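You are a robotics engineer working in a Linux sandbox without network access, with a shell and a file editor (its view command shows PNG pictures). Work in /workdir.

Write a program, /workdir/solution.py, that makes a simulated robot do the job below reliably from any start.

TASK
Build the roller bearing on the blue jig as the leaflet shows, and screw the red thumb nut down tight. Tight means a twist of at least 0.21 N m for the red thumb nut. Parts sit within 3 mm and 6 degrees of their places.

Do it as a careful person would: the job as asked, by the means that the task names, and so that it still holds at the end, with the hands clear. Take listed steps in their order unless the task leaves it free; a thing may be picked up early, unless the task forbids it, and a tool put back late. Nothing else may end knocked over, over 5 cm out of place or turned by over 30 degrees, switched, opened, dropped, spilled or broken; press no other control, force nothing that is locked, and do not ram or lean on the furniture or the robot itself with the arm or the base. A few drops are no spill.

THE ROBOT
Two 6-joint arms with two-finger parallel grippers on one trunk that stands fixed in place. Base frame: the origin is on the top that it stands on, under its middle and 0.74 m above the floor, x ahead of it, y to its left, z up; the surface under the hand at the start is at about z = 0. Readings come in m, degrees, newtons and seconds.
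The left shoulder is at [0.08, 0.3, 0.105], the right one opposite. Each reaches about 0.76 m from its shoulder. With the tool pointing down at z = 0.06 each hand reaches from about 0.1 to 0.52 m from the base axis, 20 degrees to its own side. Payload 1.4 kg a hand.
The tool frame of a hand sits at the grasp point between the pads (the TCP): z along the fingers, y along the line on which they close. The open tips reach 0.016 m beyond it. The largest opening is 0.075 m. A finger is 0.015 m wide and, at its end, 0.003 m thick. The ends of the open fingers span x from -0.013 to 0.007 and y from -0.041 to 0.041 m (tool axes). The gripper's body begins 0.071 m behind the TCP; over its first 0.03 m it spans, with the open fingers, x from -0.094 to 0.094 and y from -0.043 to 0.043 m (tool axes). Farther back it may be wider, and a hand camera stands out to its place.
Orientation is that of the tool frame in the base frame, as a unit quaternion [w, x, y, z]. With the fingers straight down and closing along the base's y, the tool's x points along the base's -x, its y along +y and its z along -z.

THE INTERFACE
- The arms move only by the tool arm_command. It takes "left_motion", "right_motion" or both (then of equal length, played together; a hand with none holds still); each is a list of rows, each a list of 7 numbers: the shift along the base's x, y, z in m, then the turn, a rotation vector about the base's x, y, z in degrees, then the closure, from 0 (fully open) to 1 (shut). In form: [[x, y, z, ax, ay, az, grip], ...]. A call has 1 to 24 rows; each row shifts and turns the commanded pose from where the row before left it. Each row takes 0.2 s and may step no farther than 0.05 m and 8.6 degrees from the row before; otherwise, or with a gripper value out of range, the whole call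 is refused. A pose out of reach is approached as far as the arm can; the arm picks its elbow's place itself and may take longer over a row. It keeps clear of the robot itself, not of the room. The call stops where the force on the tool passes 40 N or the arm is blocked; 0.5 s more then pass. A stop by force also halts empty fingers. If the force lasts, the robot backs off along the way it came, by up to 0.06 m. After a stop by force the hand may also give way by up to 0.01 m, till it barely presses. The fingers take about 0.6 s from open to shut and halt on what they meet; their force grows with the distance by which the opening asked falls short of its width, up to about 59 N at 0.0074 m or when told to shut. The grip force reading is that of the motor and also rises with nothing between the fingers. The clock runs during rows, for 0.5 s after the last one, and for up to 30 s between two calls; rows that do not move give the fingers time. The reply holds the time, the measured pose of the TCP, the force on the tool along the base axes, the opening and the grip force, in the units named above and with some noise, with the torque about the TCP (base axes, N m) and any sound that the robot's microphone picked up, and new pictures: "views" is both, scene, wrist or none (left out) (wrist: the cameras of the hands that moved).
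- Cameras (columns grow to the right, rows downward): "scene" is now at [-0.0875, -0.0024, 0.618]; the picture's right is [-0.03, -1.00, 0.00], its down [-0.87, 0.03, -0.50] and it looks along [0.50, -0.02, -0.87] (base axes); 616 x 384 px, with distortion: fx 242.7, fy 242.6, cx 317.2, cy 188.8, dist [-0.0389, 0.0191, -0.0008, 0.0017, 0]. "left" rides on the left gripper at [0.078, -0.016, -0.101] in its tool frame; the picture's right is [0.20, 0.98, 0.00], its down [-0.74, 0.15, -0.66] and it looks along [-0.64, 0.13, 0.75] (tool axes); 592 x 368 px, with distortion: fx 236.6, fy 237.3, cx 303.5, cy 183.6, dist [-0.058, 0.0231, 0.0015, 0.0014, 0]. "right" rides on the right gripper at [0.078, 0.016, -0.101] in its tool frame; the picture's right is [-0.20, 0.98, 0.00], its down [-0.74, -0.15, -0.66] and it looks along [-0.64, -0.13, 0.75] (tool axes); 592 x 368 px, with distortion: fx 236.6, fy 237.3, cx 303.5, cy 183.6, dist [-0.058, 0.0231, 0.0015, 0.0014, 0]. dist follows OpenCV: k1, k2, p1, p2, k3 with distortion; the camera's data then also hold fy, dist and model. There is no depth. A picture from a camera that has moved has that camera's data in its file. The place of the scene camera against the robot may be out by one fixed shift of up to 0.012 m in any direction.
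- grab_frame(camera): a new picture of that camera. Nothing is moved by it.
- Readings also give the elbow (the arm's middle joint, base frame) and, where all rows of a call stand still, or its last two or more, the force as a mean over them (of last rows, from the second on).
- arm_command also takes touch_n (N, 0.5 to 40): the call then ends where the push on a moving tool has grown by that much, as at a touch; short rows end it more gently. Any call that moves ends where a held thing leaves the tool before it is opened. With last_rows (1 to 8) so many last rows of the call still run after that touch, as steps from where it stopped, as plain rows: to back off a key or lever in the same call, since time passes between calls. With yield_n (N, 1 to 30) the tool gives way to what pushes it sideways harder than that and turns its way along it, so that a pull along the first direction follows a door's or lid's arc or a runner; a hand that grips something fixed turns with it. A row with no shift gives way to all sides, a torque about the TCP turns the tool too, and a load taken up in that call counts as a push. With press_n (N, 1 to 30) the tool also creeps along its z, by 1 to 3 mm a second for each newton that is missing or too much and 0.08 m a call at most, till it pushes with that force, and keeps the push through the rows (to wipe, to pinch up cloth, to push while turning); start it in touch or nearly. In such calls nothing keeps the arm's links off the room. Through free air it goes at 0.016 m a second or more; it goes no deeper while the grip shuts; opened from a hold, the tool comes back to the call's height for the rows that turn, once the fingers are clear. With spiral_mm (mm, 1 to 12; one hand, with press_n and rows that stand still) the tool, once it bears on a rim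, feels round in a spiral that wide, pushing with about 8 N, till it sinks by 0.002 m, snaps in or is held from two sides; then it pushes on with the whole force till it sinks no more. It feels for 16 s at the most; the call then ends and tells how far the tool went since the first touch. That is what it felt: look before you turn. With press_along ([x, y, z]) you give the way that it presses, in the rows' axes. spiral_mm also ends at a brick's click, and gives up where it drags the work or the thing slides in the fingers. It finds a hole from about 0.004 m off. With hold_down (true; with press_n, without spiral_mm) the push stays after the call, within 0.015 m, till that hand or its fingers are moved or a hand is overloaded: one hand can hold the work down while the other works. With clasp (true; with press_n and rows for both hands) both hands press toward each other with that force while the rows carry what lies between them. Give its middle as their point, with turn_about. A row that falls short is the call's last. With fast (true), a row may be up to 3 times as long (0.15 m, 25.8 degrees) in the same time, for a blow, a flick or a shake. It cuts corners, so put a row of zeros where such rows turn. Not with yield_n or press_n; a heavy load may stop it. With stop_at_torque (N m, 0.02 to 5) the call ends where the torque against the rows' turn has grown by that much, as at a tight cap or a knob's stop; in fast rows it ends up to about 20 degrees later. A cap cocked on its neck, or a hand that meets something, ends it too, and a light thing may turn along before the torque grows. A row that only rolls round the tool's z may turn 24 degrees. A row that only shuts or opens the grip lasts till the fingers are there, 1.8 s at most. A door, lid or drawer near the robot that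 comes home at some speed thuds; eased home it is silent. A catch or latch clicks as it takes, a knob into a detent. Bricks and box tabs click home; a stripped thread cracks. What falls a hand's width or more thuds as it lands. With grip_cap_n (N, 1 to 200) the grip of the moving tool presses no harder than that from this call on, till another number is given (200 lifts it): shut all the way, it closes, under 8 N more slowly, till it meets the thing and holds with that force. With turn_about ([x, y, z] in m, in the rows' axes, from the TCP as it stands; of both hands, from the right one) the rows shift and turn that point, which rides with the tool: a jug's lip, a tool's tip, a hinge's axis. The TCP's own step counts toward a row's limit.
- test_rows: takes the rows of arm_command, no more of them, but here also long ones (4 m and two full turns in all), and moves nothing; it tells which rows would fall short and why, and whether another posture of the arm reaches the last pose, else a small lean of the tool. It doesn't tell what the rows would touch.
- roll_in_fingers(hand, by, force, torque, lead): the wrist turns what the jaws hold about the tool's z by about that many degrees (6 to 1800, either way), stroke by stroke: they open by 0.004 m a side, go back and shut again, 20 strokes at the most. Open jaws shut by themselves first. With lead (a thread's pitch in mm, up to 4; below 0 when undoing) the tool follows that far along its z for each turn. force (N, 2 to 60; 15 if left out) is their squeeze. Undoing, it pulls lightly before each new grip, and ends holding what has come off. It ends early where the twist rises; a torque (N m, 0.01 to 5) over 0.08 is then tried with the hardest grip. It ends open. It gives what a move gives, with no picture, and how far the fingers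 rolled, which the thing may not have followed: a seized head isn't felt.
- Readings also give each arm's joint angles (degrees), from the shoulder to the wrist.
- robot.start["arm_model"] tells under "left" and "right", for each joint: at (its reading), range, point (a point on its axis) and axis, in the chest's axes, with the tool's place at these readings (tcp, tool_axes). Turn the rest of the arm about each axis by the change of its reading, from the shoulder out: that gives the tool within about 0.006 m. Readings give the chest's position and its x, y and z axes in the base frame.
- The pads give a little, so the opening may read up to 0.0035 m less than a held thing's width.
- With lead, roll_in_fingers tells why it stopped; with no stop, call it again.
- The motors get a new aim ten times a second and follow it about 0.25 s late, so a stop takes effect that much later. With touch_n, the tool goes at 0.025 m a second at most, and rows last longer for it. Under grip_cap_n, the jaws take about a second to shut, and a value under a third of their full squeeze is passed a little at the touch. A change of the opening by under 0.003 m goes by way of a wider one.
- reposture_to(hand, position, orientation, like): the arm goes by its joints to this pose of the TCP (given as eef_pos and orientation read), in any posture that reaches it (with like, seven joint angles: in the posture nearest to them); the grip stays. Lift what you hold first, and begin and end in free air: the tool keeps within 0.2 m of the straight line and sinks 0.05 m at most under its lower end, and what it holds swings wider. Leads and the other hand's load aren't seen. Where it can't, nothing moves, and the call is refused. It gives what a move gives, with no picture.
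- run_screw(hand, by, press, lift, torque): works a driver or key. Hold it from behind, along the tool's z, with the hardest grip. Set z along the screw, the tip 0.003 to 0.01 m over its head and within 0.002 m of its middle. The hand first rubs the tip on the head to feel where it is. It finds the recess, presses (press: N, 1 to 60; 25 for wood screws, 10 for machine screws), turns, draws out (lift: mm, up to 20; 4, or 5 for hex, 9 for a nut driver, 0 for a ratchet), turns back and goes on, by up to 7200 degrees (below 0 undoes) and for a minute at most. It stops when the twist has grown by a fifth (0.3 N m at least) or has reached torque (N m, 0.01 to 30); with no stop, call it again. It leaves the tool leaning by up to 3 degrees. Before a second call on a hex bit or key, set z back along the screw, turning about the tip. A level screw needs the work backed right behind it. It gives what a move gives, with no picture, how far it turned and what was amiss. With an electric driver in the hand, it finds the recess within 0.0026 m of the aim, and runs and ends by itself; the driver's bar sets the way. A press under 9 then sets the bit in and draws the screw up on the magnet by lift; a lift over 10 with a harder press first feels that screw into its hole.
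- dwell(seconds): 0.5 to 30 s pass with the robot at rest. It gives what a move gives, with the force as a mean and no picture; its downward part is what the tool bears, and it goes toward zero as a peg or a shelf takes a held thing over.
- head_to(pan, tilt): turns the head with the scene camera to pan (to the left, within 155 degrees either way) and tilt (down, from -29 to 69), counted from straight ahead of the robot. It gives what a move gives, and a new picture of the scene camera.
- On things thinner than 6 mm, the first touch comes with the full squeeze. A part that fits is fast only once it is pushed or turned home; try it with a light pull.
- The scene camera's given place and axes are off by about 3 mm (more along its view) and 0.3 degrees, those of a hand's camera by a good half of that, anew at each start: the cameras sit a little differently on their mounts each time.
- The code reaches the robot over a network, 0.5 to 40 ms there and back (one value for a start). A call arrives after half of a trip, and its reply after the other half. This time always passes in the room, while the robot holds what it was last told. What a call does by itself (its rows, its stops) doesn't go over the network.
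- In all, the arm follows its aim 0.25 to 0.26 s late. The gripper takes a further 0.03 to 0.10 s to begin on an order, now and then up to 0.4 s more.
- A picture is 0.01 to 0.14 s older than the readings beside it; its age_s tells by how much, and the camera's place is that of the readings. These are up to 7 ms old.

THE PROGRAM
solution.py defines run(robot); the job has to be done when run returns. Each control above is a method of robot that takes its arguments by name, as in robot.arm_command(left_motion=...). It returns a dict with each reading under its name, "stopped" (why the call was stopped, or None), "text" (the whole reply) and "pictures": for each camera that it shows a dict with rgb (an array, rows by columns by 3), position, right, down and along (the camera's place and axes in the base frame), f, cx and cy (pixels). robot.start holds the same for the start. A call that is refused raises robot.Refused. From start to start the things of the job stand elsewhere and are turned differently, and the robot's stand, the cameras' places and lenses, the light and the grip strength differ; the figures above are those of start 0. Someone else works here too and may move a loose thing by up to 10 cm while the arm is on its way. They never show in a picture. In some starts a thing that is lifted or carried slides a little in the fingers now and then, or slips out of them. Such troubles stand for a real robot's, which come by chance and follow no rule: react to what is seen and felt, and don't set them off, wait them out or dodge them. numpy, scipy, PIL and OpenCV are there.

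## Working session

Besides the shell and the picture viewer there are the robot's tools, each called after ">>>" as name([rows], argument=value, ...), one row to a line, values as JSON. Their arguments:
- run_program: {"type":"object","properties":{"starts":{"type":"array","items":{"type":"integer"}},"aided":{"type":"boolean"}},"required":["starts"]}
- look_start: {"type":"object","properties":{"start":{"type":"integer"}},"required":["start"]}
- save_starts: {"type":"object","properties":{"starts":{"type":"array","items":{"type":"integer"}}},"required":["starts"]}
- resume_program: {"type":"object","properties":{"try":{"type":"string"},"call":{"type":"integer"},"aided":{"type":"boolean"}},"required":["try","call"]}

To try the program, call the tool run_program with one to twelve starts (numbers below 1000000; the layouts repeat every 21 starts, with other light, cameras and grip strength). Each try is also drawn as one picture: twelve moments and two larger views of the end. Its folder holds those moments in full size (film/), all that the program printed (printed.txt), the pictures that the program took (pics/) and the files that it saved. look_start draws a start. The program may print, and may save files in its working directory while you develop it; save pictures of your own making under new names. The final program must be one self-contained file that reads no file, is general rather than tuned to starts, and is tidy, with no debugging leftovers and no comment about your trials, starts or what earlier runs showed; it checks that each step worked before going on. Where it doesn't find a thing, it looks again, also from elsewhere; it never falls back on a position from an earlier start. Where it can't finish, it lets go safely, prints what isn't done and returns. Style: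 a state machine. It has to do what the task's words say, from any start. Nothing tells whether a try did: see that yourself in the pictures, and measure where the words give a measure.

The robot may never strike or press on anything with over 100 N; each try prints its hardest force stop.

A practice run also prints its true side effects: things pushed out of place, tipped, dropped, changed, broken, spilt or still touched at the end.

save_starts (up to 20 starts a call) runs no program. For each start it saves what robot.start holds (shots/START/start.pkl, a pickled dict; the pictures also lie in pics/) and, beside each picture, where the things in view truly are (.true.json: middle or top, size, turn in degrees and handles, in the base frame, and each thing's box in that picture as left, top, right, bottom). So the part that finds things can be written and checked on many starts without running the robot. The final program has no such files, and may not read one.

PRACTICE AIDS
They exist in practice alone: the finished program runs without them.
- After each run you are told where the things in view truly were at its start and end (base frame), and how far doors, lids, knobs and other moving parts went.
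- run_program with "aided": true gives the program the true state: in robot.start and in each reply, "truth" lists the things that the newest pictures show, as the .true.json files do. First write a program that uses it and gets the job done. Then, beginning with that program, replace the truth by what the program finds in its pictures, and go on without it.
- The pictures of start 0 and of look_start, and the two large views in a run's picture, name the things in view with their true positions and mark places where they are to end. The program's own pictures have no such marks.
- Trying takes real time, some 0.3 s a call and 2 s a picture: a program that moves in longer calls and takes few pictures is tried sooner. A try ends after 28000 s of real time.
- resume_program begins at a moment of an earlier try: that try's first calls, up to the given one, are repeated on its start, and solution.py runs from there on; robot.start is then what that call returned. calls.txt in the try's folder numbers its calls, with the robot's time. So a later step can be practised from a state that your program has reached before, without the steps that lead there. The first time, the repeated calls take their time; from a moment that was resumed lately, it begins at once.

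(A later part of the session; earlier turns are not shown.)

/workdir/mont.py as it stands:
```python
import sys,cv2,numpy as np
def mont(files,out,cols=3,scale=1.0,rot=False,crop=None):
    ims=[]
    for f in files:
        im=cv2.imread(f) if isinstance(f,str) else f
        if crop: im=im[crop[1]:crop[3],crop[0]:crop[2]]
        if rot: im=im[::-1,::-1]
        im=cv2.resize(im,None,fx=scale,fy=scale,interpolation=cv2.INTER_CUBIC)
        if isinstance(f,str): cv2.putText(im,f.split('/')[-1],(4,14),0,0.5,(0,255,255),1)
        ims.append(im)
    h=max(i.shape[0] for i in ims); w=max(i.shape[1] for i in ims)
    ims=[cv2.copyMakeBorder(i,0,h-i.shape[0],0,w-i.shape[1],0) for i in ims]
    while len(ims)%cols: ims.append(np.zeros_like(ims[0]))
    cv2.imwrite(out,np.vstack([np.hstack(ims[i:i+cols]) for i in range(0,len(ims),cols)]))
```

```bash
cd /workdir && cat src/j_parts.py src/k_hand.py; head -70 runs/038_start113/trace.txt | cut -c1-220 | grep -v "fit sight" | tail -30
```

```text
# --------------------------------------------------------------------------
# The loose parts
# --------------------------------------------------------------------------


@dataclass(eq=False)
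class Kind:
    """A kind of part.  Lengths are given in mm."""

    name: str
    shape: object   # its outline, see fit_outline
    cue: object     # its colour against the bench
    mass: float
    size: tuple     # radius and height
    face: tuple     # bore, radius and height of the flat ring by which it is spotted
    beside: tuple   # radii between which the bench shows around that ring
    pinch: tuple    # where the fingertips hold it: ahead of its axis, beside it, above its foot
    widths: tuple   # the opening on the way to it, the least and the most when it is held
    levels: tuple   # its foot above the jig's plate: where it enters, is let go, and is seated
    turn: float = 0.0   # after what turn it looks the same; 0 if it is round
    close: object = None   # its outline on the jig, if that differs
    held: object = None    # its outline in the fingers, if that differs again

    def __post_init__(self):
        for name in ("size", "face", "beside", "pinch", "widths", "levels"):
            setattr(self, name, np.array(getattr(self, name)) * MM)
        self.close = self.close or self.shape
        self.held = self.held or self.close
        self.radius, self.height = self.size
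        self.core = self.radius if self.face[0] else 7.5 * MM
        self.tube = (max(self.face[0] - 1 * MM, 0.0), self.radius, 0.0, self.height)
        self.entry, self.release, self.seat = self.levels + PLATE_TOP


INNER = Kind("inner ring", inner_ring_shape, STEEL, 0.29, (32.5, 31), (23, 28.5, 31), (35, 42),
             (0, 0, 11.5), (75, 53, 60), (44.5, 0, 0), held=partial(ring_silhouette, (27.9, 32.3, 31, 22.5, 0.3, 0.3)))
CAGE = Kind("cage", cage_shape, BRASS, 0.15, (41.5, 27), (32, 43, 12), (54, 62),
            (27.4, 0, 9), (75, 57, 67), (5, 0, 0), POCKET_STEP)
ROLLER = Kind("roller", roller_shape, STEEL, 0.035, (7.5, 25), (0, 6, 25), (11, 17),
              (0, 0, 15.5), (32, 10, 16), (28, 17.5, 5), held=held_roller_shape)
OUTER = Kind("outer ring", outer_ring_shape, STEEL, 0.47, (50, 36), (45, 49.5, 36), (53, 59),
             (-4, 47.2, 20), (26, 1.5, 8), (30, 12, 0), held=partial(ring_silhouette, (50, 50, 36, 44.3, 0.9, 1.1)))
ANGLE = Kind("angle ring", angle_ring_shape, STEEL, 0.14, (32.5, 14), (23, 30, 12), (36, 43),
             (0, 0, 6.8), (75, 50, 66), (44.5, 31, 31), held=partial(ring_silhouette, (27.7, 32.5, 14, 22.5, 0.25, 0.75)))
DISC = Kind("clamp disc", disc_shape, BLACK, 0.17, (27, 10), (6, 23, 8), (32, 38),
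            (0, 0, 2.2), (72, 48, 55), (69, 45, 45), close=close_disc_shape, held=held_disc_shape)
NUT = Kind("thumb nut", nut_shape, RED, 0.03, (15, 16), (5, 14, 12), (24, 30),
           (0, 0, 3.5), (50, 26, 34), (69, 60, 55), close=close_nut_shape)
FALLEN = Kind("fallen roller", fallen_roller_shape, BRIGHT, 0.035, (14, 15), (0, 7, 13), (17, 23),
              (0, 0, 2), (36, 10, 27), (0, 0, 0), np.pi)
KINDS = (OUTER, CAGE, INNER, ANGLE, DISC, NUT, ROLLER)
ROLLERS = (ROLLER, FALLEN)


class Part:
    """A part as it was last seen; pose is that of the middle of its foot."""

    def __init__(self, kind, pose, merit=1.0):
        self.kind, self.pose, self.merit, self.brought = kind, pose, merit, False

    def obstacle(self):
        if self.kind is FALLEN:
            return capsule(*self.pose.to_world(block((-6 * MM, 6 * MM), [0], [ROLLER.radius])), 9 * MM)
        return column(self.pose.p, self.kind.radius, self.pose.p[2] + self.kind.height)


def spot(view, kind, middle, half, level):
    """The places on a level, best first, where the colours in a view suggest a kind of part."""
    plan = Plan(view, level + kind.face[2], middle, half)
    shade = plan.rgb @ kind.cue
    inside, beside = plan.ring(*kind.face[:2]), plan.ring(*kind.beside)
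    shares = [plan.total(1, kernel) for kernel in (inside, beside)]
    score = (plan.mean(shade, inside, 0.01) - plan.mean(shade, beside, 0.01)) * (np.minimum(*shares) > 0.4)
    if not level:
        score *= ramp(plan.mean(plan.bench(), beside, 0.01), 0.15, 0.45)
    return [place + UP * level for place, _ in plan.peaks(score, 0.04, max(kind.radius / 2, 0.012), 40)]


def fit_part(view, kind, place, search=4 * MM):
    """The best fit of a part that stands near place."""
    pose = Pose(place)
    if kind.turn:
        shifts = grid_shifts(search + 2 * MM, 1.5 * MM)
        pose = max((Pose(place, rot_z(turn)) for turn in np.arange(0, kind.turn, 5 * DEG)),
                   key=lambda p: match_scores(view, kind.shape(p.to_local(view.pose.p)).moved(p), shifts).max())
    depth = 1.5 * MM if kind.radius > 0.02 else 0.1 * MM
    spread = np.array([8 * MM, 8 * MM, depth, 0.005, 0.005, 0.1 if kind.turn else 1e-4])
    return fit_outline(view, kind.shape, pose, spread, search, reaches=(2.5, 2, 2), slack=1.1 * MM)


def identify(view, kind, place, search=4 * MM, expected=False):
    """The part of a kind that a view shows near place, or None."""
    fit = fit_part(view, kind, place, search)
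    if fit.support > (0.6 if expected else 0.85 if kind in ROLLERS else 0.72) and fit.count >= (24 if kind is FALLEN else 14):
        return Part(kind, upright(fit.pose, place[2]), fit.support * min(1, fit.count / 24) * (0.9 if place[2] else 1))
    return None


def recognise(view, part):
    """A known part as a view shows it, or None; a roller may turn out to lie, or to stand."""
    found = [identify(view, part.kind, part.pose.p, 10 * MM, expected=True)]
    if part.kind in ROLLERS and not (found[0] and found[0].merit > 0.95):
        found.append(identify(view, FALLEN if part.kind is ROLLER else ROLLER, part.pose.p, 12 * MM))
    return max(filter(None, found), key=lambda again: again.merit, default=None)


def find_parts(view, kinds, middle, half, ground, level=0.0):
    """The parts of these kinds that a view shows on a level around middle.

    ground(place) gives the level on which a part can stand there, or None.
    """
    found = []
    for kind in kinds:
        places = [place for place in spot(view, kind, middle, half, level) if ground(place) == level]
        if kind in ROLLERS:
            places = [place for place in places if all(flat_distance(place, big.pose.p) > big.kind.radius + 0.012
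                                                       for big in found if big.kind not in ROLLERS)]
        found += filter(None, (identify(view, kind, place) for place in places[:{ROLLER: 20, FALLEN: 8}.get(kind, 3)]))
    return distinct(found)


def distinct(parts):
    """Of parts that would stand in the same place, the one that was seen best."""
    kept = []
    for part in sorted(parts, key=lambda p: (p.kind in ROLLERS, -p.merit)):
        if all(flat_distance(part.pose.p, other.pose.p) > part.kind.core + other.kind.core - 1.5 * MM for other in kept):
            kept.append(part)
    return kept


# --------------------------------------------------------------------------
# A hand with its camera and what it holds
# --------------------------------------------------------------------------

PAD = np.array([0.0, 0.0, 11 * MM])
MOUNT_DOUBT = np.array([1.7 * MM] * 3 + [0.17 * DEG] * 3)
WRIST_RESERVE = 1.2 * DEG
SWUNG = [1, 3, 4]


def grip_pose(pinch, pitch):
    """The pose of the tool whose fingertips are at pinch."""
    R = tool_axes(0.0, pitch)
    lowest = ((finger_blocks(0.0)[0] - PAD) @ R.T)[:, 2].min()
    return Pose(pinch - UP * lowest - R @ PAD, R)


def part_points(kind):
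    return np.vstack([circle_edge(r, z, STEEL, 12).points for r, z in
                      ((kind.radius, 0), (kind.radius / 2, 0), (kind.radius, kind.height))])


class Hand:
    """An arm, its camera and the part in its fingers.

    bias moves the calibrated pose of the tool to where the last picture put it;
    held is the pose of the part in the tool's frame.
    """

    def __init__(self, robot, name):
        self.name, self.arm = name, Arm(robot, name)
        self.told_mount = forward(name, self.arm.q).inv() @ View(robot.start["pictures"][name]).told
        self.eye = Eye(name, self.arm.q, self.told_mount)
        self.bias, self.mounts, self.bench_colour = Pose(), [], BENCH_GREEN
        self.part = self.held = None

    @property
    def tool(self):
        return self.bias @ self.eye.tool(*self.arm.state)

    @property
    def part_pose(self):
        return self.tool @ self.held

    @property
    def tip_level(self):
        return self.tool.to_world(np.vstack(finger_blocks(self.arm.opening)))[:, 2].min()

    def grips(self, kind):
        """Whether the fingers stand as they do on a part of this kind."""
        return kind.widths[1] < self.arm.opening < kind.widths[2]

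    def hold(self, part, held):
        self.part, self.held = part, held
        self.arm.load = (part.kind.mass, held.to_world(UP * part.kind.height / 2)) if part else NO_LOAD

    def points(self, opening=None):
        points = hand_points(self.name, self.arm.opening if opening is None else opening)
        return np.vstack([points, self.held.to_world(part_points(self.part.kind))]) if self.part else points

    def view(self):
        """The picture that came with the last move."""
        view = View(self.arm.reply["pictures"][self.name], self.eye.camera(self.arm.state))
        colour = view.bench_colour()
        self.bench_colour = self.bench_colour if colour is None else colour
        hide_hand(view, self.eye.tool(*self.arm.state), self.arm.opening)
        return view.balance(self.bench_colour)

    def check_mount(self):
        """Measure the camera's seat on the hand by the open fingers in its picture."""
        view, fingers = self.view(), finger_shape(self.arm.opening)
        view.pose, view.hidden = self.told_mount, view.hidden * 0
        fit = fit_outline(view, lambda eye: fingers, Pose(), MOUNT_DOUBT, pivot=view.pose.p, reaches=(6, 4, 2.5, 1.5, 1.5))
        if fit.support > 0.85:
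            self.mounts.append(self.told_mount.twist_to(fit.pose.inv() @ self.told_mount))
            self.eye.first_mount = self.told_mount.nudged(np.median(self.mounts, axis=0))

    def measure_held(self, view, standing=False):
        """Measure the part in the fingers, which may still stand on the bench, and tell whether it was made out.

        A ring may sit higher or lower between the pads than thought; a roller is too small to tell that from a shift.
        """
        tool, kind, fits = self.tool, self.part.kind, []
        small = kind in ROLLERS
        for slide in (None,) if small else (None, 0, -3, 3, 6, 9):
            wide = slide is not None
            shift = [2 if wide else 1.2 if standing else 0.5] * 2 + [0.3 if small else 2 if wide else 1]
            tilt = [0.2, 0.2] if standing else [2 if kind is OUTER else 0.2, 0.3 if small else 3 if wide else 1]
            doubt = np.r_[shift, tilt, 2 if standing and kind.turn else 0.2] * np.repeat([MM, DEG], 3)
            fit = fit_outline(view, kind.held, self.part_pose.shifted(-UP * (slide or 0) * MM), np.kron(np.eye(2), tool.R) * doubt,
                              5 * MM * wide, pivot=tool.to_world(PAD))
            fits.append((fit.support - 0.08 * wide, fit.pose))
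            if fit.support > 0.9:
                break
        support, pose = max(fits, key=lambda fit: fit[0])
        if support > (0.7 if small and not standing else 0.5):
            self.held = tool.inv() @ pose
        return support > (0.47 if small else 0.62)

    def posture(self, tool, exact=True):
        """The posture that puts the tool at a pose; None if the arm cannot take it."""
        if exact:
            q = self.eye.posture(self.bias.inv() @ tool, 0, self.arm.load)
        else:
            q = inverse(self.name, self.eye.foot.inv() @ tool)
            q = None if q is None else q - self.eye.zeros
        return q if joint_room(q) > (0 if exact else WRIST_RESERVE) else None

    def raised(self, tool, height, exact=True):
        """The posture with the tool so much higher, leaning outward if the wrist needs that."""
        pad = Pose(tool.to_world(PAD))
        across = unit(np.cross(pad.p - arm_base(self.name), UP))
        for lean in np.arange(0, 0.01 + abs(height) * 0.3 / MM, 1.5) * DEG:
            for sign in (1, -1):
                q = self.posture(pad.nudged(np.r_[UP * height, across * lean * sign]) @ pad.inv() @ tool, exact)
                if joint_room(q) > min(WRIST_RESERVE, height * 0.1 * DEG / MM):
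                    return q
        return None

    def shaft(self, tool, heights, pace=GENTLE):
        """Legs along the vertical through a pose of the tool, by way of these heights above it."""
        heights = [h for a, b in zip(heights, heights[1:]) for h in np.linspace(a, b, 2 + int(abs(b - a) / 0.019))[1:]]
        legs = [(self.raised(tool, height), pace) for height in heights]
        if any(q is None for q, _ in legs):
            raise Setback(f"the {self.name} arm cannot go straight up or down there")
        return legs

    def lift(self, height):
        """Legs that lift the tool: straight up if the arm can, else by the shoulder alone."""
        try:
            return self.shaft(self.tool, [0.0, max(height, 1 * MM)])
        except Setback:
            links = self.arm.links
            return [(links + np.eye(6)[1] * height / joint_twists(self.name, links, self.tool.p)[2, 1], GENTLE)]

    def swung(self, point, goal):
        """Turns of shoulder and wrist that bring a point that rides on the tool to goal."""
        links, turn = self.arm.links, np.zeros(6)
        start = self.eye.tool(links, 0, self.arm.load)
        local = self.tool.to_local(point)
        for _ in range(3):
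            now = self.eye.tool(links + turn, 0, self.arm.load).to_world(local)
            slope = joint_twists(self.name, links + turn, now)[:3, SWUNG]
            turn[SWUNG] += np.linalg.solve(slope, goal - point - (now - start.to_world(local)))
        return turn

    def trim(self, point, goal, tolerances):
        """Bring a point to goal by shoulder, wrist pitch and wrist yaw, each within its tolerance in m.

        Returns how far the wrist had to move it.
        """
        turn, limits = self.swung(point, goal), np.full(6, np.inf)
        levers = np.linalg.norm(joint_twists(self.name, self.arm.q, point)[:3, SWUNG], axis=0)
        limits[SWUNG] = tolerances / levers
        if joint_room(self.arm.links + turn) < -1 * DEG or np.abs(turn[3:]).max() > 4 * DEG:
            raise Setback(f"the {self.name} hand is too far off its place")
        self.arm.trim(self.arm.links + turn, limits)
        return np.linalg.norm((turn[SWUNG] * levers)[1:])
[ 12   44.2]     arm_command right 13 p [ 146.7 -106.2  106.6] w 74.9 F [0.9, 0.6, -0.8] T 0.04 5.3s
[ 12   44.2]       miss [ 0.22 -0.04  0.58 -0.46  0.36  0.06] mm [-1.99  0.02 -2.42]
[ 13   48.9]     arm_command right 20 p [404.9 -13.2 133.6] w 74.9 F [-0.5, 0.7, 0.1] T -0.03 5.3s
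[ 13   48.9]       miss [-0.12  0.28 -0.41  0.52 -0.16 -0.06] mm [ 0.79 -1.15 -0.64]
[ 14   51.5]     arm_command right 10 p [166.  -22.5 132.3] w 74.9 F [0.5, 0.4, -0.3] T 0.03 4.0s
[ 14   51.5]       miss [-0.03  0.75 -0.36 -0.08 -0.2   0.13] mm [ 1.87  1.45 -1.35]
[ 15   54.0]     arm_command right 9 p [157.5  50.8  88.9] w 74.9 F [0.2, -0.7, -0.2] T 0.01 3.4s
[ 15   54.0]       miss [ 0.25  0.42 -0.13  0.03  0.07  0.15] mm [-1.54  0.91 -1.96]
[ 15   54.0] == choose 14 [('cla', 375, 123), ('out', 803, -89), ('inn', 627, 61), ('cag', 546, -209), ('thu', 280, -191), ('rol', 358, -223), ('rol', 315, -239), ('rol', 340, -182), ('rol', 213, -252), ('rol', 168, -228
[ 15   54.0]    built [('inn', array([0., 0.]), 0.0), ('cag', array([0., 0.]), 0.0)] jig [470.64 -68.96   0.  ] -0.0
[ 15   54.0]    move None cpu 2.4
[ 15   54.0] == draw_near 14
[ 16   77.5]     arm_command right 20 p [ 760.3 -105.2  100.4] w 0.1 F [-4.3, -1.2, -0.9] T -0.04 16.9s
[ 16   77.5]       miss [-0.78 -0.01  0.12  0.41  0.04 -0.05] mm [ 1.66 -9.66 -2.34]
[ 16   77.5]       look bias [-0.  0.  0.] [ 0. -0. -0.]
[ 17   84.6]     arm_command right 24 p [ 701.2 -108.4   47.5] w 0.1 F [-2.6, 0.3, -1.6] T -0.03 7.4s
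[ 18   89.9]     arm_command right 24 p [ 570.4 -143.3   28.4] w 0.1 F [4.4, 0.7, 0.2] T -0.03 5.1s
[ 19   90.8]     arm_command right 2 p [ 571.8 -143.2   27.3] w 0.1 F [2.3, -0.2, -0.9] T -0.04 1.7s
[ 19   90.8]       miss [ 0.13  0.77 -0.29  0.22 -0.12 -0.13] mm [-0.87  0.72 -5.66]
[ 20   93.6]     arm_command right 11 p [ 573.7 -143.   109.9] w 0.1 F [-1.2, 0.0, 0.6] T -0.01 4.0s
[ 20   93.6]       miss [ 0.11  0.19 -0.3   0.04 -0.05  0.04] mm [ 0.56  1.02 -0.02]
[ 20   93.6]       look bias [-0.27  0.53 -0.06] [-0.04  0.01  0.1 ]
[ 20   93.6] == choose 14
[ 20   93.6]    built [('inn', array([0., 0.]), 0.0), ('cag', array([0., 0.]), 0.0)] jig [470.97 -69.26   0.  ] -0.1
[ 20   93.6]    move None cpu 2.8
[ 20   93.6] == draw_near 14
[ 21  101.8]     arm_command right 9 p [755.6 -91.4  97.3] w 0.1 F [-4.7, -1.1, 0.1] T -0.01 7.2s
[ 21  101.8]       miss [-0.16 -0.11  0.67  0.41 -0.34 -0.1 ] mm [-0.92 -3.27 -5.67]
[ 21  101.8]       look bias [ 0. -0.  0.] [ 0. -0. -0.]
[ 21  101.8] == choose 14
```

```bash
cd /workdir && grep -v "fit sight" runs/038_start113/trace.txt | cut -c1-250 | sed -n 58,135p; ls runs/038_start113 runs/038_start113/film; cat runs/038_start113/printed.txt | head
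```

```text
[ 22  109.1]    move None cpu 0.7
[ 22  109.1] == search 14
[ 22  109.1] == survey 14
[ 23  116.8]     arm_command right 24 p [ 317.9 -601.2  347. ] w 75.1 F [-0.8, 0.7, 1.6] T 0.03 5.7s
[ 24  119.3]     arm_command right 10 p [   9.8 -575.7  148.4] w 75.1 F [0.1, 0.5, 1.2] T -0.02 2.9s
[ 24  119.3]       miss [ 0.06 -0.17  0.44 -0.59 -0.4   0.87] mm [-0.33 -0.67 -1.12]
[ 25  120.9]     head_to {'pan': 0, 'tilt': 62}
[ 26  122.5]     head_to {'pan': 45, 'tilt': 62}
[ 27  124.6]     head_to {'pan': -45, 'tilt': 62}
[ 27  124.6] == choose 14 [('out', 770, -94), ('cla', 375, 123), ('ang', 750, 121), ('thu', 280, -191)]
[ 27  124.6]    built [('inn', array([0., 0.]), 0.0), ('cag', array([0., 0.]), 0.0)] jig [470.72 -69.     0.  ] -0.0
[ 27  124.6]    move None cpu 2.0
[ 27  124.6] == draw_near 14
[ 28  139.8]     arm_command right 24 p [ 634.1 -342.8  350.8] w 0.1 F [-3.1, 1.5, -2.5] T 0.0 10.9s
[ 29  143.3]     arm_command right 15 p [727.6 -81.  101.8] w 0.1 F [0.1, 0.3, 0.1] T 0.0 5.3s
[ 29  143.3]       miss [ 0.39  0.26  0.07 -1.23 -0.03  0.15] mm [1.56 5.38 0.53]
[ 29  143.3]       look bias [ 0. -0.  0.] [-0. -0. -0.]
[ 30  146.9]     arm_command right 24 p [732.  -90.3  51.5] w 0.1 F [-0.4, 0.2, -0.2] T -0.02 STOP stopped in row 11 (right hand): the force on the tool passed its limit at 40 N (the readings are from after the stop); the commanded pose is now the me
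[ 30  146.9] PRINT Setback: the right arm stopped: stopped in row 11 (right hand): the force on the tool passed its limit at 40 N (the readings are from after the stop); the commanded pose is now the measured one
[ 30  146.9] == recover 14
[ 31  147.7]     reposture_to right 0 p [731.  -90.3  50.1] w 0.1 F [-4.4, -0.9, 0.1] T 0.02 0.8s
[ 32  151.0]     arm_command right 11 p [733.6 -88.7 113.1] w 5.8 F [1.5, 0.9, 0.8] T 0.0 5.0s
[ 32  151.0]       miss [ 0.1   1.35 -2.7   0.96 -0.01  0.09] mm [1.56 1.68 1.38]
[ 32  151.0]       look bias [-0.  0. -0.] [0. 0. 0.]
[ 32  151.0] == choose 14
[ 32  151.0]    built [('inn', array([0., 0.]), 0.0), ('cag', array([0., 0.]), 0.0)] jig [470.72 -69.     0.  ] -0.0
[ 32  151.0]    move None cpu 2.6
[ 32  151.0] == draw_near 14
[ 33  157.2]     arm_command right 5 p [ 730.3 -103.    95.5] w 0.1 F [0.0, -0.1, -0.2] T -0.03 5.6s
[ 33  157.2]       miss [-0.16 -0.04  1.14 -0.52 -0.46  0.42] mm [ 0.63 -3.16 -6.46]
[ 33  157.2]       look bias [ 0. -0. -0.] [-0.  0.  0.]
[ 34  164.0]     arm_command right 24 p [ 668.4 -115.7   48.9] w 0.1 F [5.8, 2.6, 2.7] T 0.0 7.0s
[ 35  167.7]     arm_command right 16 p [ 588.5 -138.    50.9] w 0.1 F [4.2, 1.4, 3.8] T 0.03 5.8s
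[ 35  167.7]       miss [ 0.13 -0.56 -1.26 -3.26 -0.03  0.19] mm [18.18  5.13 17.92]
[ 36  170.3]     arm_command right 10 p [ 588.3 -136.8  109.9] w 0.1 F [-4.0, -0.8, -0.6] T 0.03 5.0s
[ 36  170.3]       miss [ 0.08 -0.24  0.44 -0.12 -0.    0.02] mm [-1.2   0.56 -0.27]
[ 36  170.3]       look bias [-0.04  0.26  0.1 ] [ 0.   -0.   -0.06]
[ 36  170.3] == choose 14
[ 36  170.3]    built [('inn', array([0., 0.]), 0.0), ('cag', array([0., 0.]), 0.0)] jig [471.11 -69.28   0.  ] 0.0
[ 36  170.3]    move None cpu 2.2
[ 36  170.3] == draw_near 14
[ 37  176.8]     arm_command right 7 p [725.9 -97.3  71.4] w 0.1 F [5.1, 0.5, -0.4] T -0.03 6.5s
[ 37  176.8]       miss [-0.14  2.39  0.02  0.4  -0.23 -0.05] mm [ -1.08  -2.72 -29.71]
[ 37  176.8]       look bias [ 0. -0.  0.] [-0.  0. -0.]
[ 37  176.8] == choose 14
[ 37  176.8]    built [('inn', array([0., 0.]), 0.0), ('cag', array([0., 0.]), 0.0)] jig [471.11 -69.28   0.  ] 0.0
[ 37  176.8]    move None cpu 3.4
[ 37  176.8] == draw_near 14
[ 38  183.8]     arm_command right 4 p [728.2 -95.5 104.9] w 0.1 F [1.7, -0.8, 1.0] T 0.01 6.5s
[ 38  183.8]       miss [-0.06  0.06 -0.39 -0.07 -0.17  0.03] mm [ 1.35 -0.96  2.45]
[ 38  183.8]       look bias [-0. -0. -0.] [ 0.  0. -0.]
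[ 38  183.8] == choose 14
[ 38  183.8]    built [('inn', array([0., 0.]), 0.0), ('cag', array([0., 0.]), 0.0)] jig [471.11 -69.28   0.  ] 0.0
[ 38  183.8]    move None cpu 0.9
[ 38  183.8] == search 14
[ 39  189.6]     arm_command right 19 p [392.3 -94.3  90.5] w 74.9 F [0.6, 0.8, 1.4] T 0.0 6.3s
[ 39  189.6]       miss [-0.14  0.04 -0.02  0.3   0.16  0.18] mm [-0.83 -0.88  0.04]
[ 39  189.6]       look bias [-0.23 -0.26 -0.01] [-0.04  0.07 -0.07]
[ 39  189.6] == choose 14
[ 39  189.6]    built [('inn', array([0., 0.]), 0.0), ('cag', array([0., 0.]), 0.0)] jig [470.94 -69.29   0.  ] 0.0
[ 39  189.6]    move None cpu 0.7
[ 39  189.6] == search 14
[ 40  194.6]     arm_command right 15 p [384.   65.7 171. ] w 74.9 F [2.2, 2.5, 1.1] T 0.05 5.8s
[ 40  194.6]       miss [-0.07  0.69 -0.61 -0.04  0.25 -0.27] mm [ 1.54  1.78 -2.13]
[ 40  194.6]       look bias [-0.24  0.1   0.43] [ 0.05 -0.01  0.04]
[ 40  194.6] == choose 14
[ 40  194.6]    built [('inn', array([0., 0.]), 0.0), ('cag', array([0., 0.]), 0.0)] jig [470.93 -69.32   0.  ] 0.0
[ 40  194.6]    move None cpu 0.9
[ 40  194.6] == search 14
[ 41  199.5]     arm_command right 15 p [383.4 -95.7  87.6] w 74.9 F [0.1, -1.0, -0.6] T -0.02 5.7s
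[ 41  199.5]       miss [ 0.14  0.2   0.55 -0.37 -0.2   0.42] mm [-0.97  0.17 -3.55]
[ 41  199.5]       look bias [-0.1  -0.18 -0.14] [-0.08  0.03 -0.04]
[ 41  199.5] == choose 14
[ 41  199.5]    built [('inn', array([0., 0.]), 0.0), ('cag', array([0., 0.]), 0.0)] jig [470.92 -69.35   0.  ] 0.0
[ 41  199.5]    move None cpu 1.1
[ 41  199.5] == search 14
[ 42  204.7]     arm_command right 14 p [ 498.6 -152.3   89.9] w 74.9 F [-0.9, -1.0, -0.6] T -0.02 6.3s
[ 42  204.7]       miss [ 0.33 -0.09  0.32  0.09 -0.1   0.47] mm [-2.43  1.5  -0.69]
runs/038_start113:
calls.txt
film
film.png
follow.pkl
job015.pkl
job020.pkl
job021.pkl
job022.pkl
job027.pkl
job030.pkl
job032.pkl
job036.pkl
job037.pkl
job038.pkl
job039.pkl
job040.pkl
job041.pkl
job042.pkl
job043.pkl
job053.pkl
job054.pkl
job056.pkl
job057.pkl
job058.pkl
job059.pkl
job060.pkl
job062.pkl
job066.pkl
job075.pkl
job077.pkl
job081.pkl
job082.pkl
job084.pkl
job087.pkl
pics
printed.txt
solution.py
trace.txt
view016.pkl
view020.pkl
view021.pkl
view022.pkl
view029.pkl
view032.pkl
view033.pkl
view036.pkl
view037.pkl
view038.pkl
view039.pkl
view040.pkl
view041.pkl
view042.pkl
view043.pkl
view053.pkl
view056.pkl
view057.pkl
view058.pkl
view059.pkl
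view060.pkl
view062.pkl
view064.pkl
view077.pkl
view078.pkl
view081.pkl
view082.pkl
view084.pkl
view085.pkl

runs/038_start113/film:
00_0s.png
01_17s.png
02_34s.png
03_54s.png
04_90s.png
05_117s.png
06_140s.png
07_168s.png
08_205s.png
09_244s.png
10_305s.png
11_353s.png
Setback: the right arm stopped: stopped in row 11 (right hand): the force on the tool passed its limit at 40 N (the readings are from after the stop); the commanded pose is now the measured one
Setback: the right arm stopped: stopped in row 11 (right hand): the held thing left the tool; the commanded pose is now the measured one
Setback: the left arm stopped: left hand out of reach, approached as far as the arm can
calls 87 built 16
```

```bash
cd /workdir && cat dev.py ed.py exp/hook.py exp/x_far.py; cat exp/p1.py
```

```text
from scipy.optimize import least_squares
import glob,pickle,json,sys,time
exec(''.join(open(f).read() for f in sorted(glob.glob('/workdir/src/*.py'))))
np.set_printoptions(precision=4,suppress=True,linewidth=200)
from mont import mont
def start(i): return pickle.load(open(f'/workdir/shots/{i}/start.pkl','rb'))
def truth(i,cams=('scene','left','right')):
    out={}
    for c in cams:
        for t in json.load(open(f'/workdir/shots/{i}/pics/000_{c}.true.json'))['things']: out[(t['name'],tuple(t['centre']))]=t
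    return list(out.values())
def bgr(v): return np.clip(v.rgb[...,::-1]*255,0,255).astype(np.uint8)
def tool_read(r,h):
    q=r[h+'_orientation']; return Pose(r[h+'_eef_pos'],Rotation.from_quat([*q[1:],q[0]]).as_matrix())
def draw(v,edges,centre,half,out=450,label='',flip=True,gain=1.0):
    uv=v.project(np.array(centre)[None])[0]; s=out/(2*half*v.focal[0]/v.pose.to_local(np.array(centre))[2]); f=-s if flip else s
    M=np.array([[f,0,out/2-f*uv[0]],[0,f,out/2-f*uv[1]]]); b=np.clip(bgr(v)*gain,0,255).astype(np.uint8); im=cv2.warpAffine(b,M,(out,out),flags=cv2.INTER_CUBIC)
    cols=[(0,0,255),(255,0,255),(0,255,255),(255,128,0)]
    for k,e in enumerate(edges):
        if e is None: continue
        pts=e.points if hasattr(e,'points') else e
        if len(pts)==0: continue
        for p in v.project(pts)@M[:,:2].T+M[:,2]: cv2.circle(im,tuple(int(t) for t in (p*8).round()),8,cols[k%4],-1,cv2.LINE_AA,3)
    cv2.putText(im,label,(4,16),0,0.5,(0,255,255),1); return im
class _Up(pickle.Unpickler):
    def persistent_load(self,k): return None if k=='robot' else k[1] if isinstance(k,tuple) else globals()[k]
def load(f): return _Up(open(f,'rb')).load()
def lview(run,n):
    d=load(f'/workdir/runs/{run}/view{n:03d}.pkl'); v=View.__new__(View); v.__dict__.update(d)
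    v.raw=cv2.imdecode(d['raw8'],1).astype(np.float32)/255; v.hidden=cv2.imdecode(d['hid8'],0); v.rgb=v.raw*d['gain'].astype(np.float32); v.n=n; v.run=run; v.__dict__.setdefault('fits',[]); return v
def views(run): return sorted(int(f[-7:-4]) for f in glob.glob(f'/workdir/runs/{run}/view*.pkl'))
def overlay(v,scale=1.0,label=''):
    im=cv2.resize(bgr(v),None,fx=scale,fy=scale,interpolation=cv2.INTER_CUBIC)
    for who,nm,p0,p1,cam,sup in v.fits:
        if nm not in globals(): continue
        e=globals()[nm](p1.to_local(cam.p)).moved(p1)
        for p in (v.project(e.points,cam)+0.5)*scale-0.5:
            if abs(p).max()<1e4: cv2.circle(im,tuple(int(t) for t in (p*8).round()),7,(0,0,255) if sup>0.7 else (255,0,255),-1,cv2.LINE_AA,3)
    im=im[::-1,::-1].copy(); cv2.putText(im,f'{v.n} {v.phase} {label}',(4,16),0,0.5,(0,255,255),1); return im
def plot(series,w=600,h=260,label='',lim=None):
    im=np.full((h,w,3),255,np.uint8); X=np.concatenate([s[0] for s in series]); Y=np.concatenate([s[1] for s in series])
    x0,x1,y0,y1=X.min(),X.max(),*(lim or (Y.min(),Y.max()))
    for k,(x,y) in enumerate(series):
        p=np.c_[10+(np.array(x)-x0)/(x1-x0+1e-9)*(w-20),h-10-(np.array(y)-y0)/(y1-y0+1e-9)*(h-30)].astype(np.int32); c=[(0,0,255),(255,0,0),(0,150,0),(0,150,200),(150,0,150)][k%5]
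        cv2.polylines(im,[p],False,c,1,cv2.LINE_AA)
        for t in p: cv2.circle(im,tuple(int(u) for u in t),2,c,-1)
    cv2.putText(im,f'{label} x {x0:.2f}..{x1:.2f} y {y0:.2f}..{y1:.2f}',(4,14),0,0.45,(0,0,0),1); cv2.rectangle(im,(0,0),(w-1,h-1),(0,0,0)); return im
def close(v,half=0.035,out=400,edges=True,centre=None,label=''):
    P=v.tool@v.held if v.held else None; E=[]
    if edges:
        for who,nm,p0,p1,cam,sup in v.fits:
            if nm in globals() and who!='sight': E.append(globals()[nm](p1.to_local(cam.p)).moved(p1))
    c=centre if centre is not None else (P.to_world(UP*v.kind.height/2) if P else v.tool.to_world(np.array([0,0,0.025])))
    return draw(v,E,c,half,out,f'{v.n} {v.phase} {label}')
def follows(run):
    f=open(f'/workdir/runs/{run}/follow.pkl','rb'); out=[]
    while True:
        try: out.append(pickle.load(f))
        except EOFError: return out
def sub(f,a,b,n=1):
    f='/workdir/'+(f if '.' in f else 'src/'+f+'.py'); s=open(f).read(); assert a in s,(f,a); open(f,'w').write(s.replace(a,b) if n==0 else s.replace(a,b,n))
def block(f,a,b,new):
    """replace from the start of a up to (not including) the next b; b=None: to the end"""
    f='/workdir/'+(f if '.' in f else 'src/'+f+'.py'); s=open(f).read(); i=s.index(a); j=len(s) if b is None else s.index(b,i+len(a)); open(f,'w').write(s[:i]+new+s[j:])


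# ======================= development hook (not part of the final program) =======================
import io, os, pickle, sys, time, traceback
np.set_printoptions(precision=2, suppress=True, linewidth=200)
_G = globals()
_LOG = open('trace.txt', 'w')
_S = {'calls': 0, 'robot': None, 'job': None, 'views': 0, 'reply': None, 'fits': [], 'state': ''}
def log(*a):
    r = _S['reply']; print(f"[{_S['calls']:3d} {r['time_s'] if r else 0:6.1f}]", *a, file=_LOG, flush=True)
class _Pk(pickle.Pickler):
    def persistent_id(self, o):
        if o is _S['robot']: return 'robot'
        if isinstance(o, (type, type(log), Kind)):
            for k, v in _G.items():
                if v is o and getattr(o, '__module__', __name__) == __name__: return k
        if isinstance(o, dict) and 'pictures' in o and o is not _S['reply']: return ('small', {k: v for k, v in o.items() if k not in ('pictures', 'truth', 'text')})
class _Up(pickle.Unpickler):
    def persistent_load(self, k): return _S['robot'] if k == 'robot' else k[1] if isinstance(k, tuple) else _G[k]
class _Robot:
    def __init__(self, r): self._r = r; self.start = r.start; self.Refused = r.Refused
    def __getattr__(self, name):
        f = getattr(self._r, name)
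        def call(*a, **k):
            t = time.time(); r = f(*a, **k); _S['calls'] += 1
            if 'time_s' in r: _S['reply'] = r
            h = k.get('hand') or ('left' if 'left_motion' in k else 'right' if 'right_motion' in k else None)
            if h and h + '_eef_pos' in r:
                log('   ', name, h, len(k.get(h + '_motion', [])), 'p', np.array(r[h + '_eef_pos']) * 1e3, 'w %.1f' % (r[h + '_gripper_width'] * 1e3), 'F', r[h + '_ft_force'], 'T', r[h + '_ft_torque'][2],
                    *(['STOP', r['stopped']] if r.get('stopped') else []), *[(x, r[x]) for x in r if 'sound' in x or 'heard' in x], '%.1fs' % (time.time() - t))
            else: log('   ', name, k)
            return r
        return call
def _wrap(cls, name, after=None, before=None):
    f = getattr(cls, name) if cls else _G[name]
    def g(*a, **k):
        b = before(*a, **k) if before else None
        r = f(*a, **k)
        if after: after(r, b, *a, **k)
        return r
    g.__name__ = name
    setattr(cls, name, g) if cls else _G.__setitem__(name, g)
def _fit(r, b, view, shape, pose, *a, **k):
    who = sys._getframe(2).f_code.co_name
    if who == 'check_mount' and _S['calls']: return
    if who in ('fit_part', 'find_slab', 'find_leaflet') and not (who == 'fit_part' and sys._getframe(3).f_code.co_name == 'refresh' and _S['job'].move and flat_distance(pose.p, _S['job'].move.part.pose.p) < 0.005): return
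    d = pose.twist_to(r.pose); nm = getattr(shape, '__name__', 'filled_cage')
    if r.count or who != 'sight': log('      fit', who, nm, 'sup %.2f n %d' % (r.support, r.count), 'd', d[:3] * 1e3, d[3:] / DEG)
    view.__dict__.setdefault('fits', []).append((who, nm, pose, r.pose, view.pose, r.support))
def _flush():
    for n, view, extra in _S['fits']:
        with open(f'view{n:03d}.pkl', 'wb') as f:
            d = {k: v for k, v in view.__dict__.items() if k not in ('raw', 'rgb', 'hidden')}
            d['raw8'] = cv2.imencode('.png', (view.raw * 255).round().astype(np.uint8))[1]; d['hid8'] = cv2.imencode('.png', view.hidden)[1]
            d['gain'] = view.rgb.sum((0, 1)) / view.raw.sum((0, 1)); d.update(extra); _Pk(f).dump(d)
    _S['fits'] = []
def _look(view, b, job, *a, **k):
    h = job.hand; n = _S['calls']; _flush()
    _S['fits'].append((n, view, dict(hand=h.name, state=h.arm.state, tool=h.tool, held=h.held, kind=h.part and h.part.kind, jig=job.bench.jig, opening=h.arm.opening, phase=_S['state'],
                                     built=[(p.kind, p.pose) for p in job.bench.built], truth=_S['reply'].get('truth'))))
    m = h.eye.tool(*h.arm.state).twist_to(h.tool); log('      look bias', m[:3] * 1e3, m[3:] / DEG)
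def _swung(r, b, hand, point, goal):
    log('      swung', r[[1, 3, 4]] / DEG, 'part-goal', (point - goal) * 1e3, *(['tilt', hand.part_pose.R[:2, 2] / DEG] if hand.part else []), 'q', hand.arm.q / DEG)
def _follow(r, b, arm, legs, *a, **k):
    with open('follow.pkl', 'ab') as f: pickle.dump((_S['state'], arm.name, r, arm.q, arm.load, arm.learnt, k.get('settle', a[1] if len(a) > 1 else 1), legs[-1][1], arm.lead(*r)), f)
    log('      miss', (arm.links - legs[-1][0]) / DEG, 'mm', (forward(arm.name, arm.links).p - forward(arm.name, legs[-1][0]).p) * 1e3)
def _trim(r, b, arm, links, tol): log('      trim miss', ((arm.links - links) / DEG)[[1, 3, 4]])
def _move(m, b, *a):
    log('   move', m and (m.hand.name, m.part.kind.name, m.part.pose.p * 1e3, 'pitch %.0f' % (np.arcsin(m.grip.R[0, 2]) / DEG), 'cost %.2f' % m.cost, 'q', m.pick.above / DEG, 'direct', m.direct), 'cpu %.1f' % (time.process_time() - b))
def _hold(r, b, hand, view, standing=False):
    held = hand.held; log('      held', r, held.p * 1e3, held.R[:, 2] / DEG, 'vs plan', (held @ _S['job'].move.grip).p * 1e3)
_wrap(None, 'fit_outline', _fit); _wrap(Job, 'look', _look); _wrap(Hand, 'swung', _swung); _wrap(Arm, 'follow', _follow); _wrap(Arm, 'trim', _trim)
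_wrap(Planner, 'next_move', _move, lambda *a: time.process_time()); _wrap(Hand, 'measure_held', _hold)
def _state(name):
    f = getattr(Job, name)
    def g(self):
        _flush(); _S['state'] = name; b = self.bench
        log('==', name, len(b.built) if b else '', *([[(p.kind.name[:3], *(p.pose.p[:2] * 1e3).round().astype(int).tolist()) for p in b.loose]] if b and _S.get('last') == 'survey' else []))
        if name == 'choose' and b.built: log('   built', [(p.kind.name[:3], p.pose.p[:2] * 1e3, round(p.pose.yaw / DEG, 1)) for p in b.built[:2]], 'jig', b.jig.p * 1e3, round(b.jig.yaw / DEG, 1))
        _S['last'] = name
        if name in SAVE:
            with open(f"job{_S['calls']:03d}.pkl", 'wb') as fh: _Pk(fh).dump((self, name, _S['calls']))
        if STOP and STOP(self, name) or not RESUME and _S['reply']['time_s'] > 2100: log('hook stop'); return None
        return f(self)
    g.__name__ = name; setattr(Job, name, g)
_src = open(__file__).read() if '__file__' in _G else ''
for _n in STATES: _state(_n)
_print = print
def print(*a, **k):
    if 'file' not in k: log('PRINT', *a)
    _print(*a, **k)
def run(robot):
    _S['robot'] = robot = _Robot(robot); _S['reply'] = robot.start
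    try:
        if RESUME:
            job, name, _S['calls'] = _Up(open(RESUME, 'rb')).load()
            if 'PATCH' in _G: PATCH(job)
            name = RESUME_STATE or name
        else: job, name = Job(robot), 'begin'
        _S['job'] = job; job.run(getattr(job, name))
    except Exception:
        log(traceback.format_exc()); _print(traceback.format_exc()[-900:])
    _flush(); log('end'); _print('calls', _S['calls'], 'built', len(_S['job'].bench.built))

_sv, _sd = Job.survey, Job.set_down
def _survey(self):
    r = _sv(self)
    while len(self.bench.built) < 14: self.bench.built.append(Part(self.bench.next_kind, Pose((0, 0, -0.5))))
    return r
def _set_down(self):
    r = _sd(self); self.bench.built.append(Part(self.bench.next_kind, Pose((0, 0, -0.5)))); self.step = Step(); return r
Job.survey, Job.set_down, Job.carry = _survey, _set_down, _set_down
Bench.watch_built = lambda *a: None
import sys; sys.path.insert(0,'/workdir')
from dev import *
NAMES={'bearing roller':ROLLER,'ribbed inner ring':INNER,'brass cage':CAGE,'wide outer ring':OUTER,'clamp disc':DISC,'thin angle ring':ANGLE,'red thumb nut':NUT}
class R: pass
import os; SEED=int(os.environ.get('SEED',0))
def sim(i,verbose=False):
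    rb=R(); rb.start=start(i); hands=[Hand(rb,n) for n in SIDE]
    rng=np.random.default_rng(i+SEED)
    for h in hands: h.eye.first_zeros=rng.normal(size=6)*np.array([.4,.3,.3,3.5,2,2])*DEG*(SEED>0)
    jig,tray,lf,T=pickle.load(open(f'shots/{i}/lay.pkl','rb'))
    b=Bench(jig,tray,lf,[h.eye for h in hands]); b.loose=[Part(NAMES[t['name']],Pose([*t['centre'][:2],0],rot_z(t['yaw']*DEG))) for t in T]
    pl=Planner(b,hands); out=[]; t0=time.process_time()
    for h in hands: h.arm.q=park_posture(h.name)
    out.append('S%d,%d'%tuple(len(pl.sighting_postures(h,6)) for h in hands)); busy=pl.builder
    while b.next_kind and len(out)<45:
        k=b.next_kind
        if not any(p.kind is k for p in b.loose):
            e=pl.entries(k); out.append('(%s%s%s)'%(k.name[0],'[%d]'%len(pl.stroke(e[0][1],e[0][2])) if k is NUT and e else '','%.0f'%(np.arcsin(e[0][2].R[0,2])/DEG) if e else 'X')); b.built.append(Part(k,Pose(b.seat(k)))); continue
        m=pl.next_move(busy,b.loose)
        if m is None: p=[p for p in b.loose if p.kind is k][0]; out.append('FAIL:%s%s'%(k.name,p.pose.p[:2])); b.forget(p); b.built.append(Part(k,Pose(b.seat(k)))); continue
        busy=m.hand; pitch=np.arcsin(m.grip.R[0,2])/DEG; tag=m.hand.name[0].upper()+k.name[0]+('%.0f'%pitch if abs(pitch)>1 else '')
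        pl.other(m.hand).arm.q=park_posture(pl.other(m.hand).name); q0=m.hand.arm.q; w=find_way(pl.space(m.hand),m.hand.eye,q0,m.pick.above,hand_points(m.hand.name,k.widths[0])); m.hand.arm.q=m.pick.above; m.hand.hold(m.part,m.grip.inv())
        st=pl.entering(m.hand,k,m.grip) if m.direct else pl.leaving(m.hand,m.part,m.grip)
        w2=find_way(pl.space(m.hand),m.hand.eye,m.pick.above,st.above,m.hand.points(k.widths[2])); m.hand.hold(None,None); m.hand.arm.q=st.above; pl.other(m.hand).arm.q=park_posture(pl.other(m.hand).name)
        if k is NUT and m.direct: tag+='[%d]'%len(pl.stroke(m.hand,m.grip))
        tag+='!'*(w is None)+'?'*(w2 is None)
        if m.direct: b.forget(m.part); m.part.pose=Pose(b.seat(k)); b.built.append(m.part); out.append(tag)
        else: m.part.pose=Pose(st.pose.p); m.part.brought=True; out.append(tag+'>')
        if verbose: print(tag,m.cost,st.pose.p,m.pick.above/DEG,st.above/DEG)
    print(i,[(h.eye.zeros[3:5]/DEG).round().tolist() for h in hands],' '.join(out),'%.0fs'%(time.process_time()-t0),flush=True)
if __name__=='__main__':
    for i in map(int,sys.argv[1:]): sim(i,len(sys.argv)==2)
```

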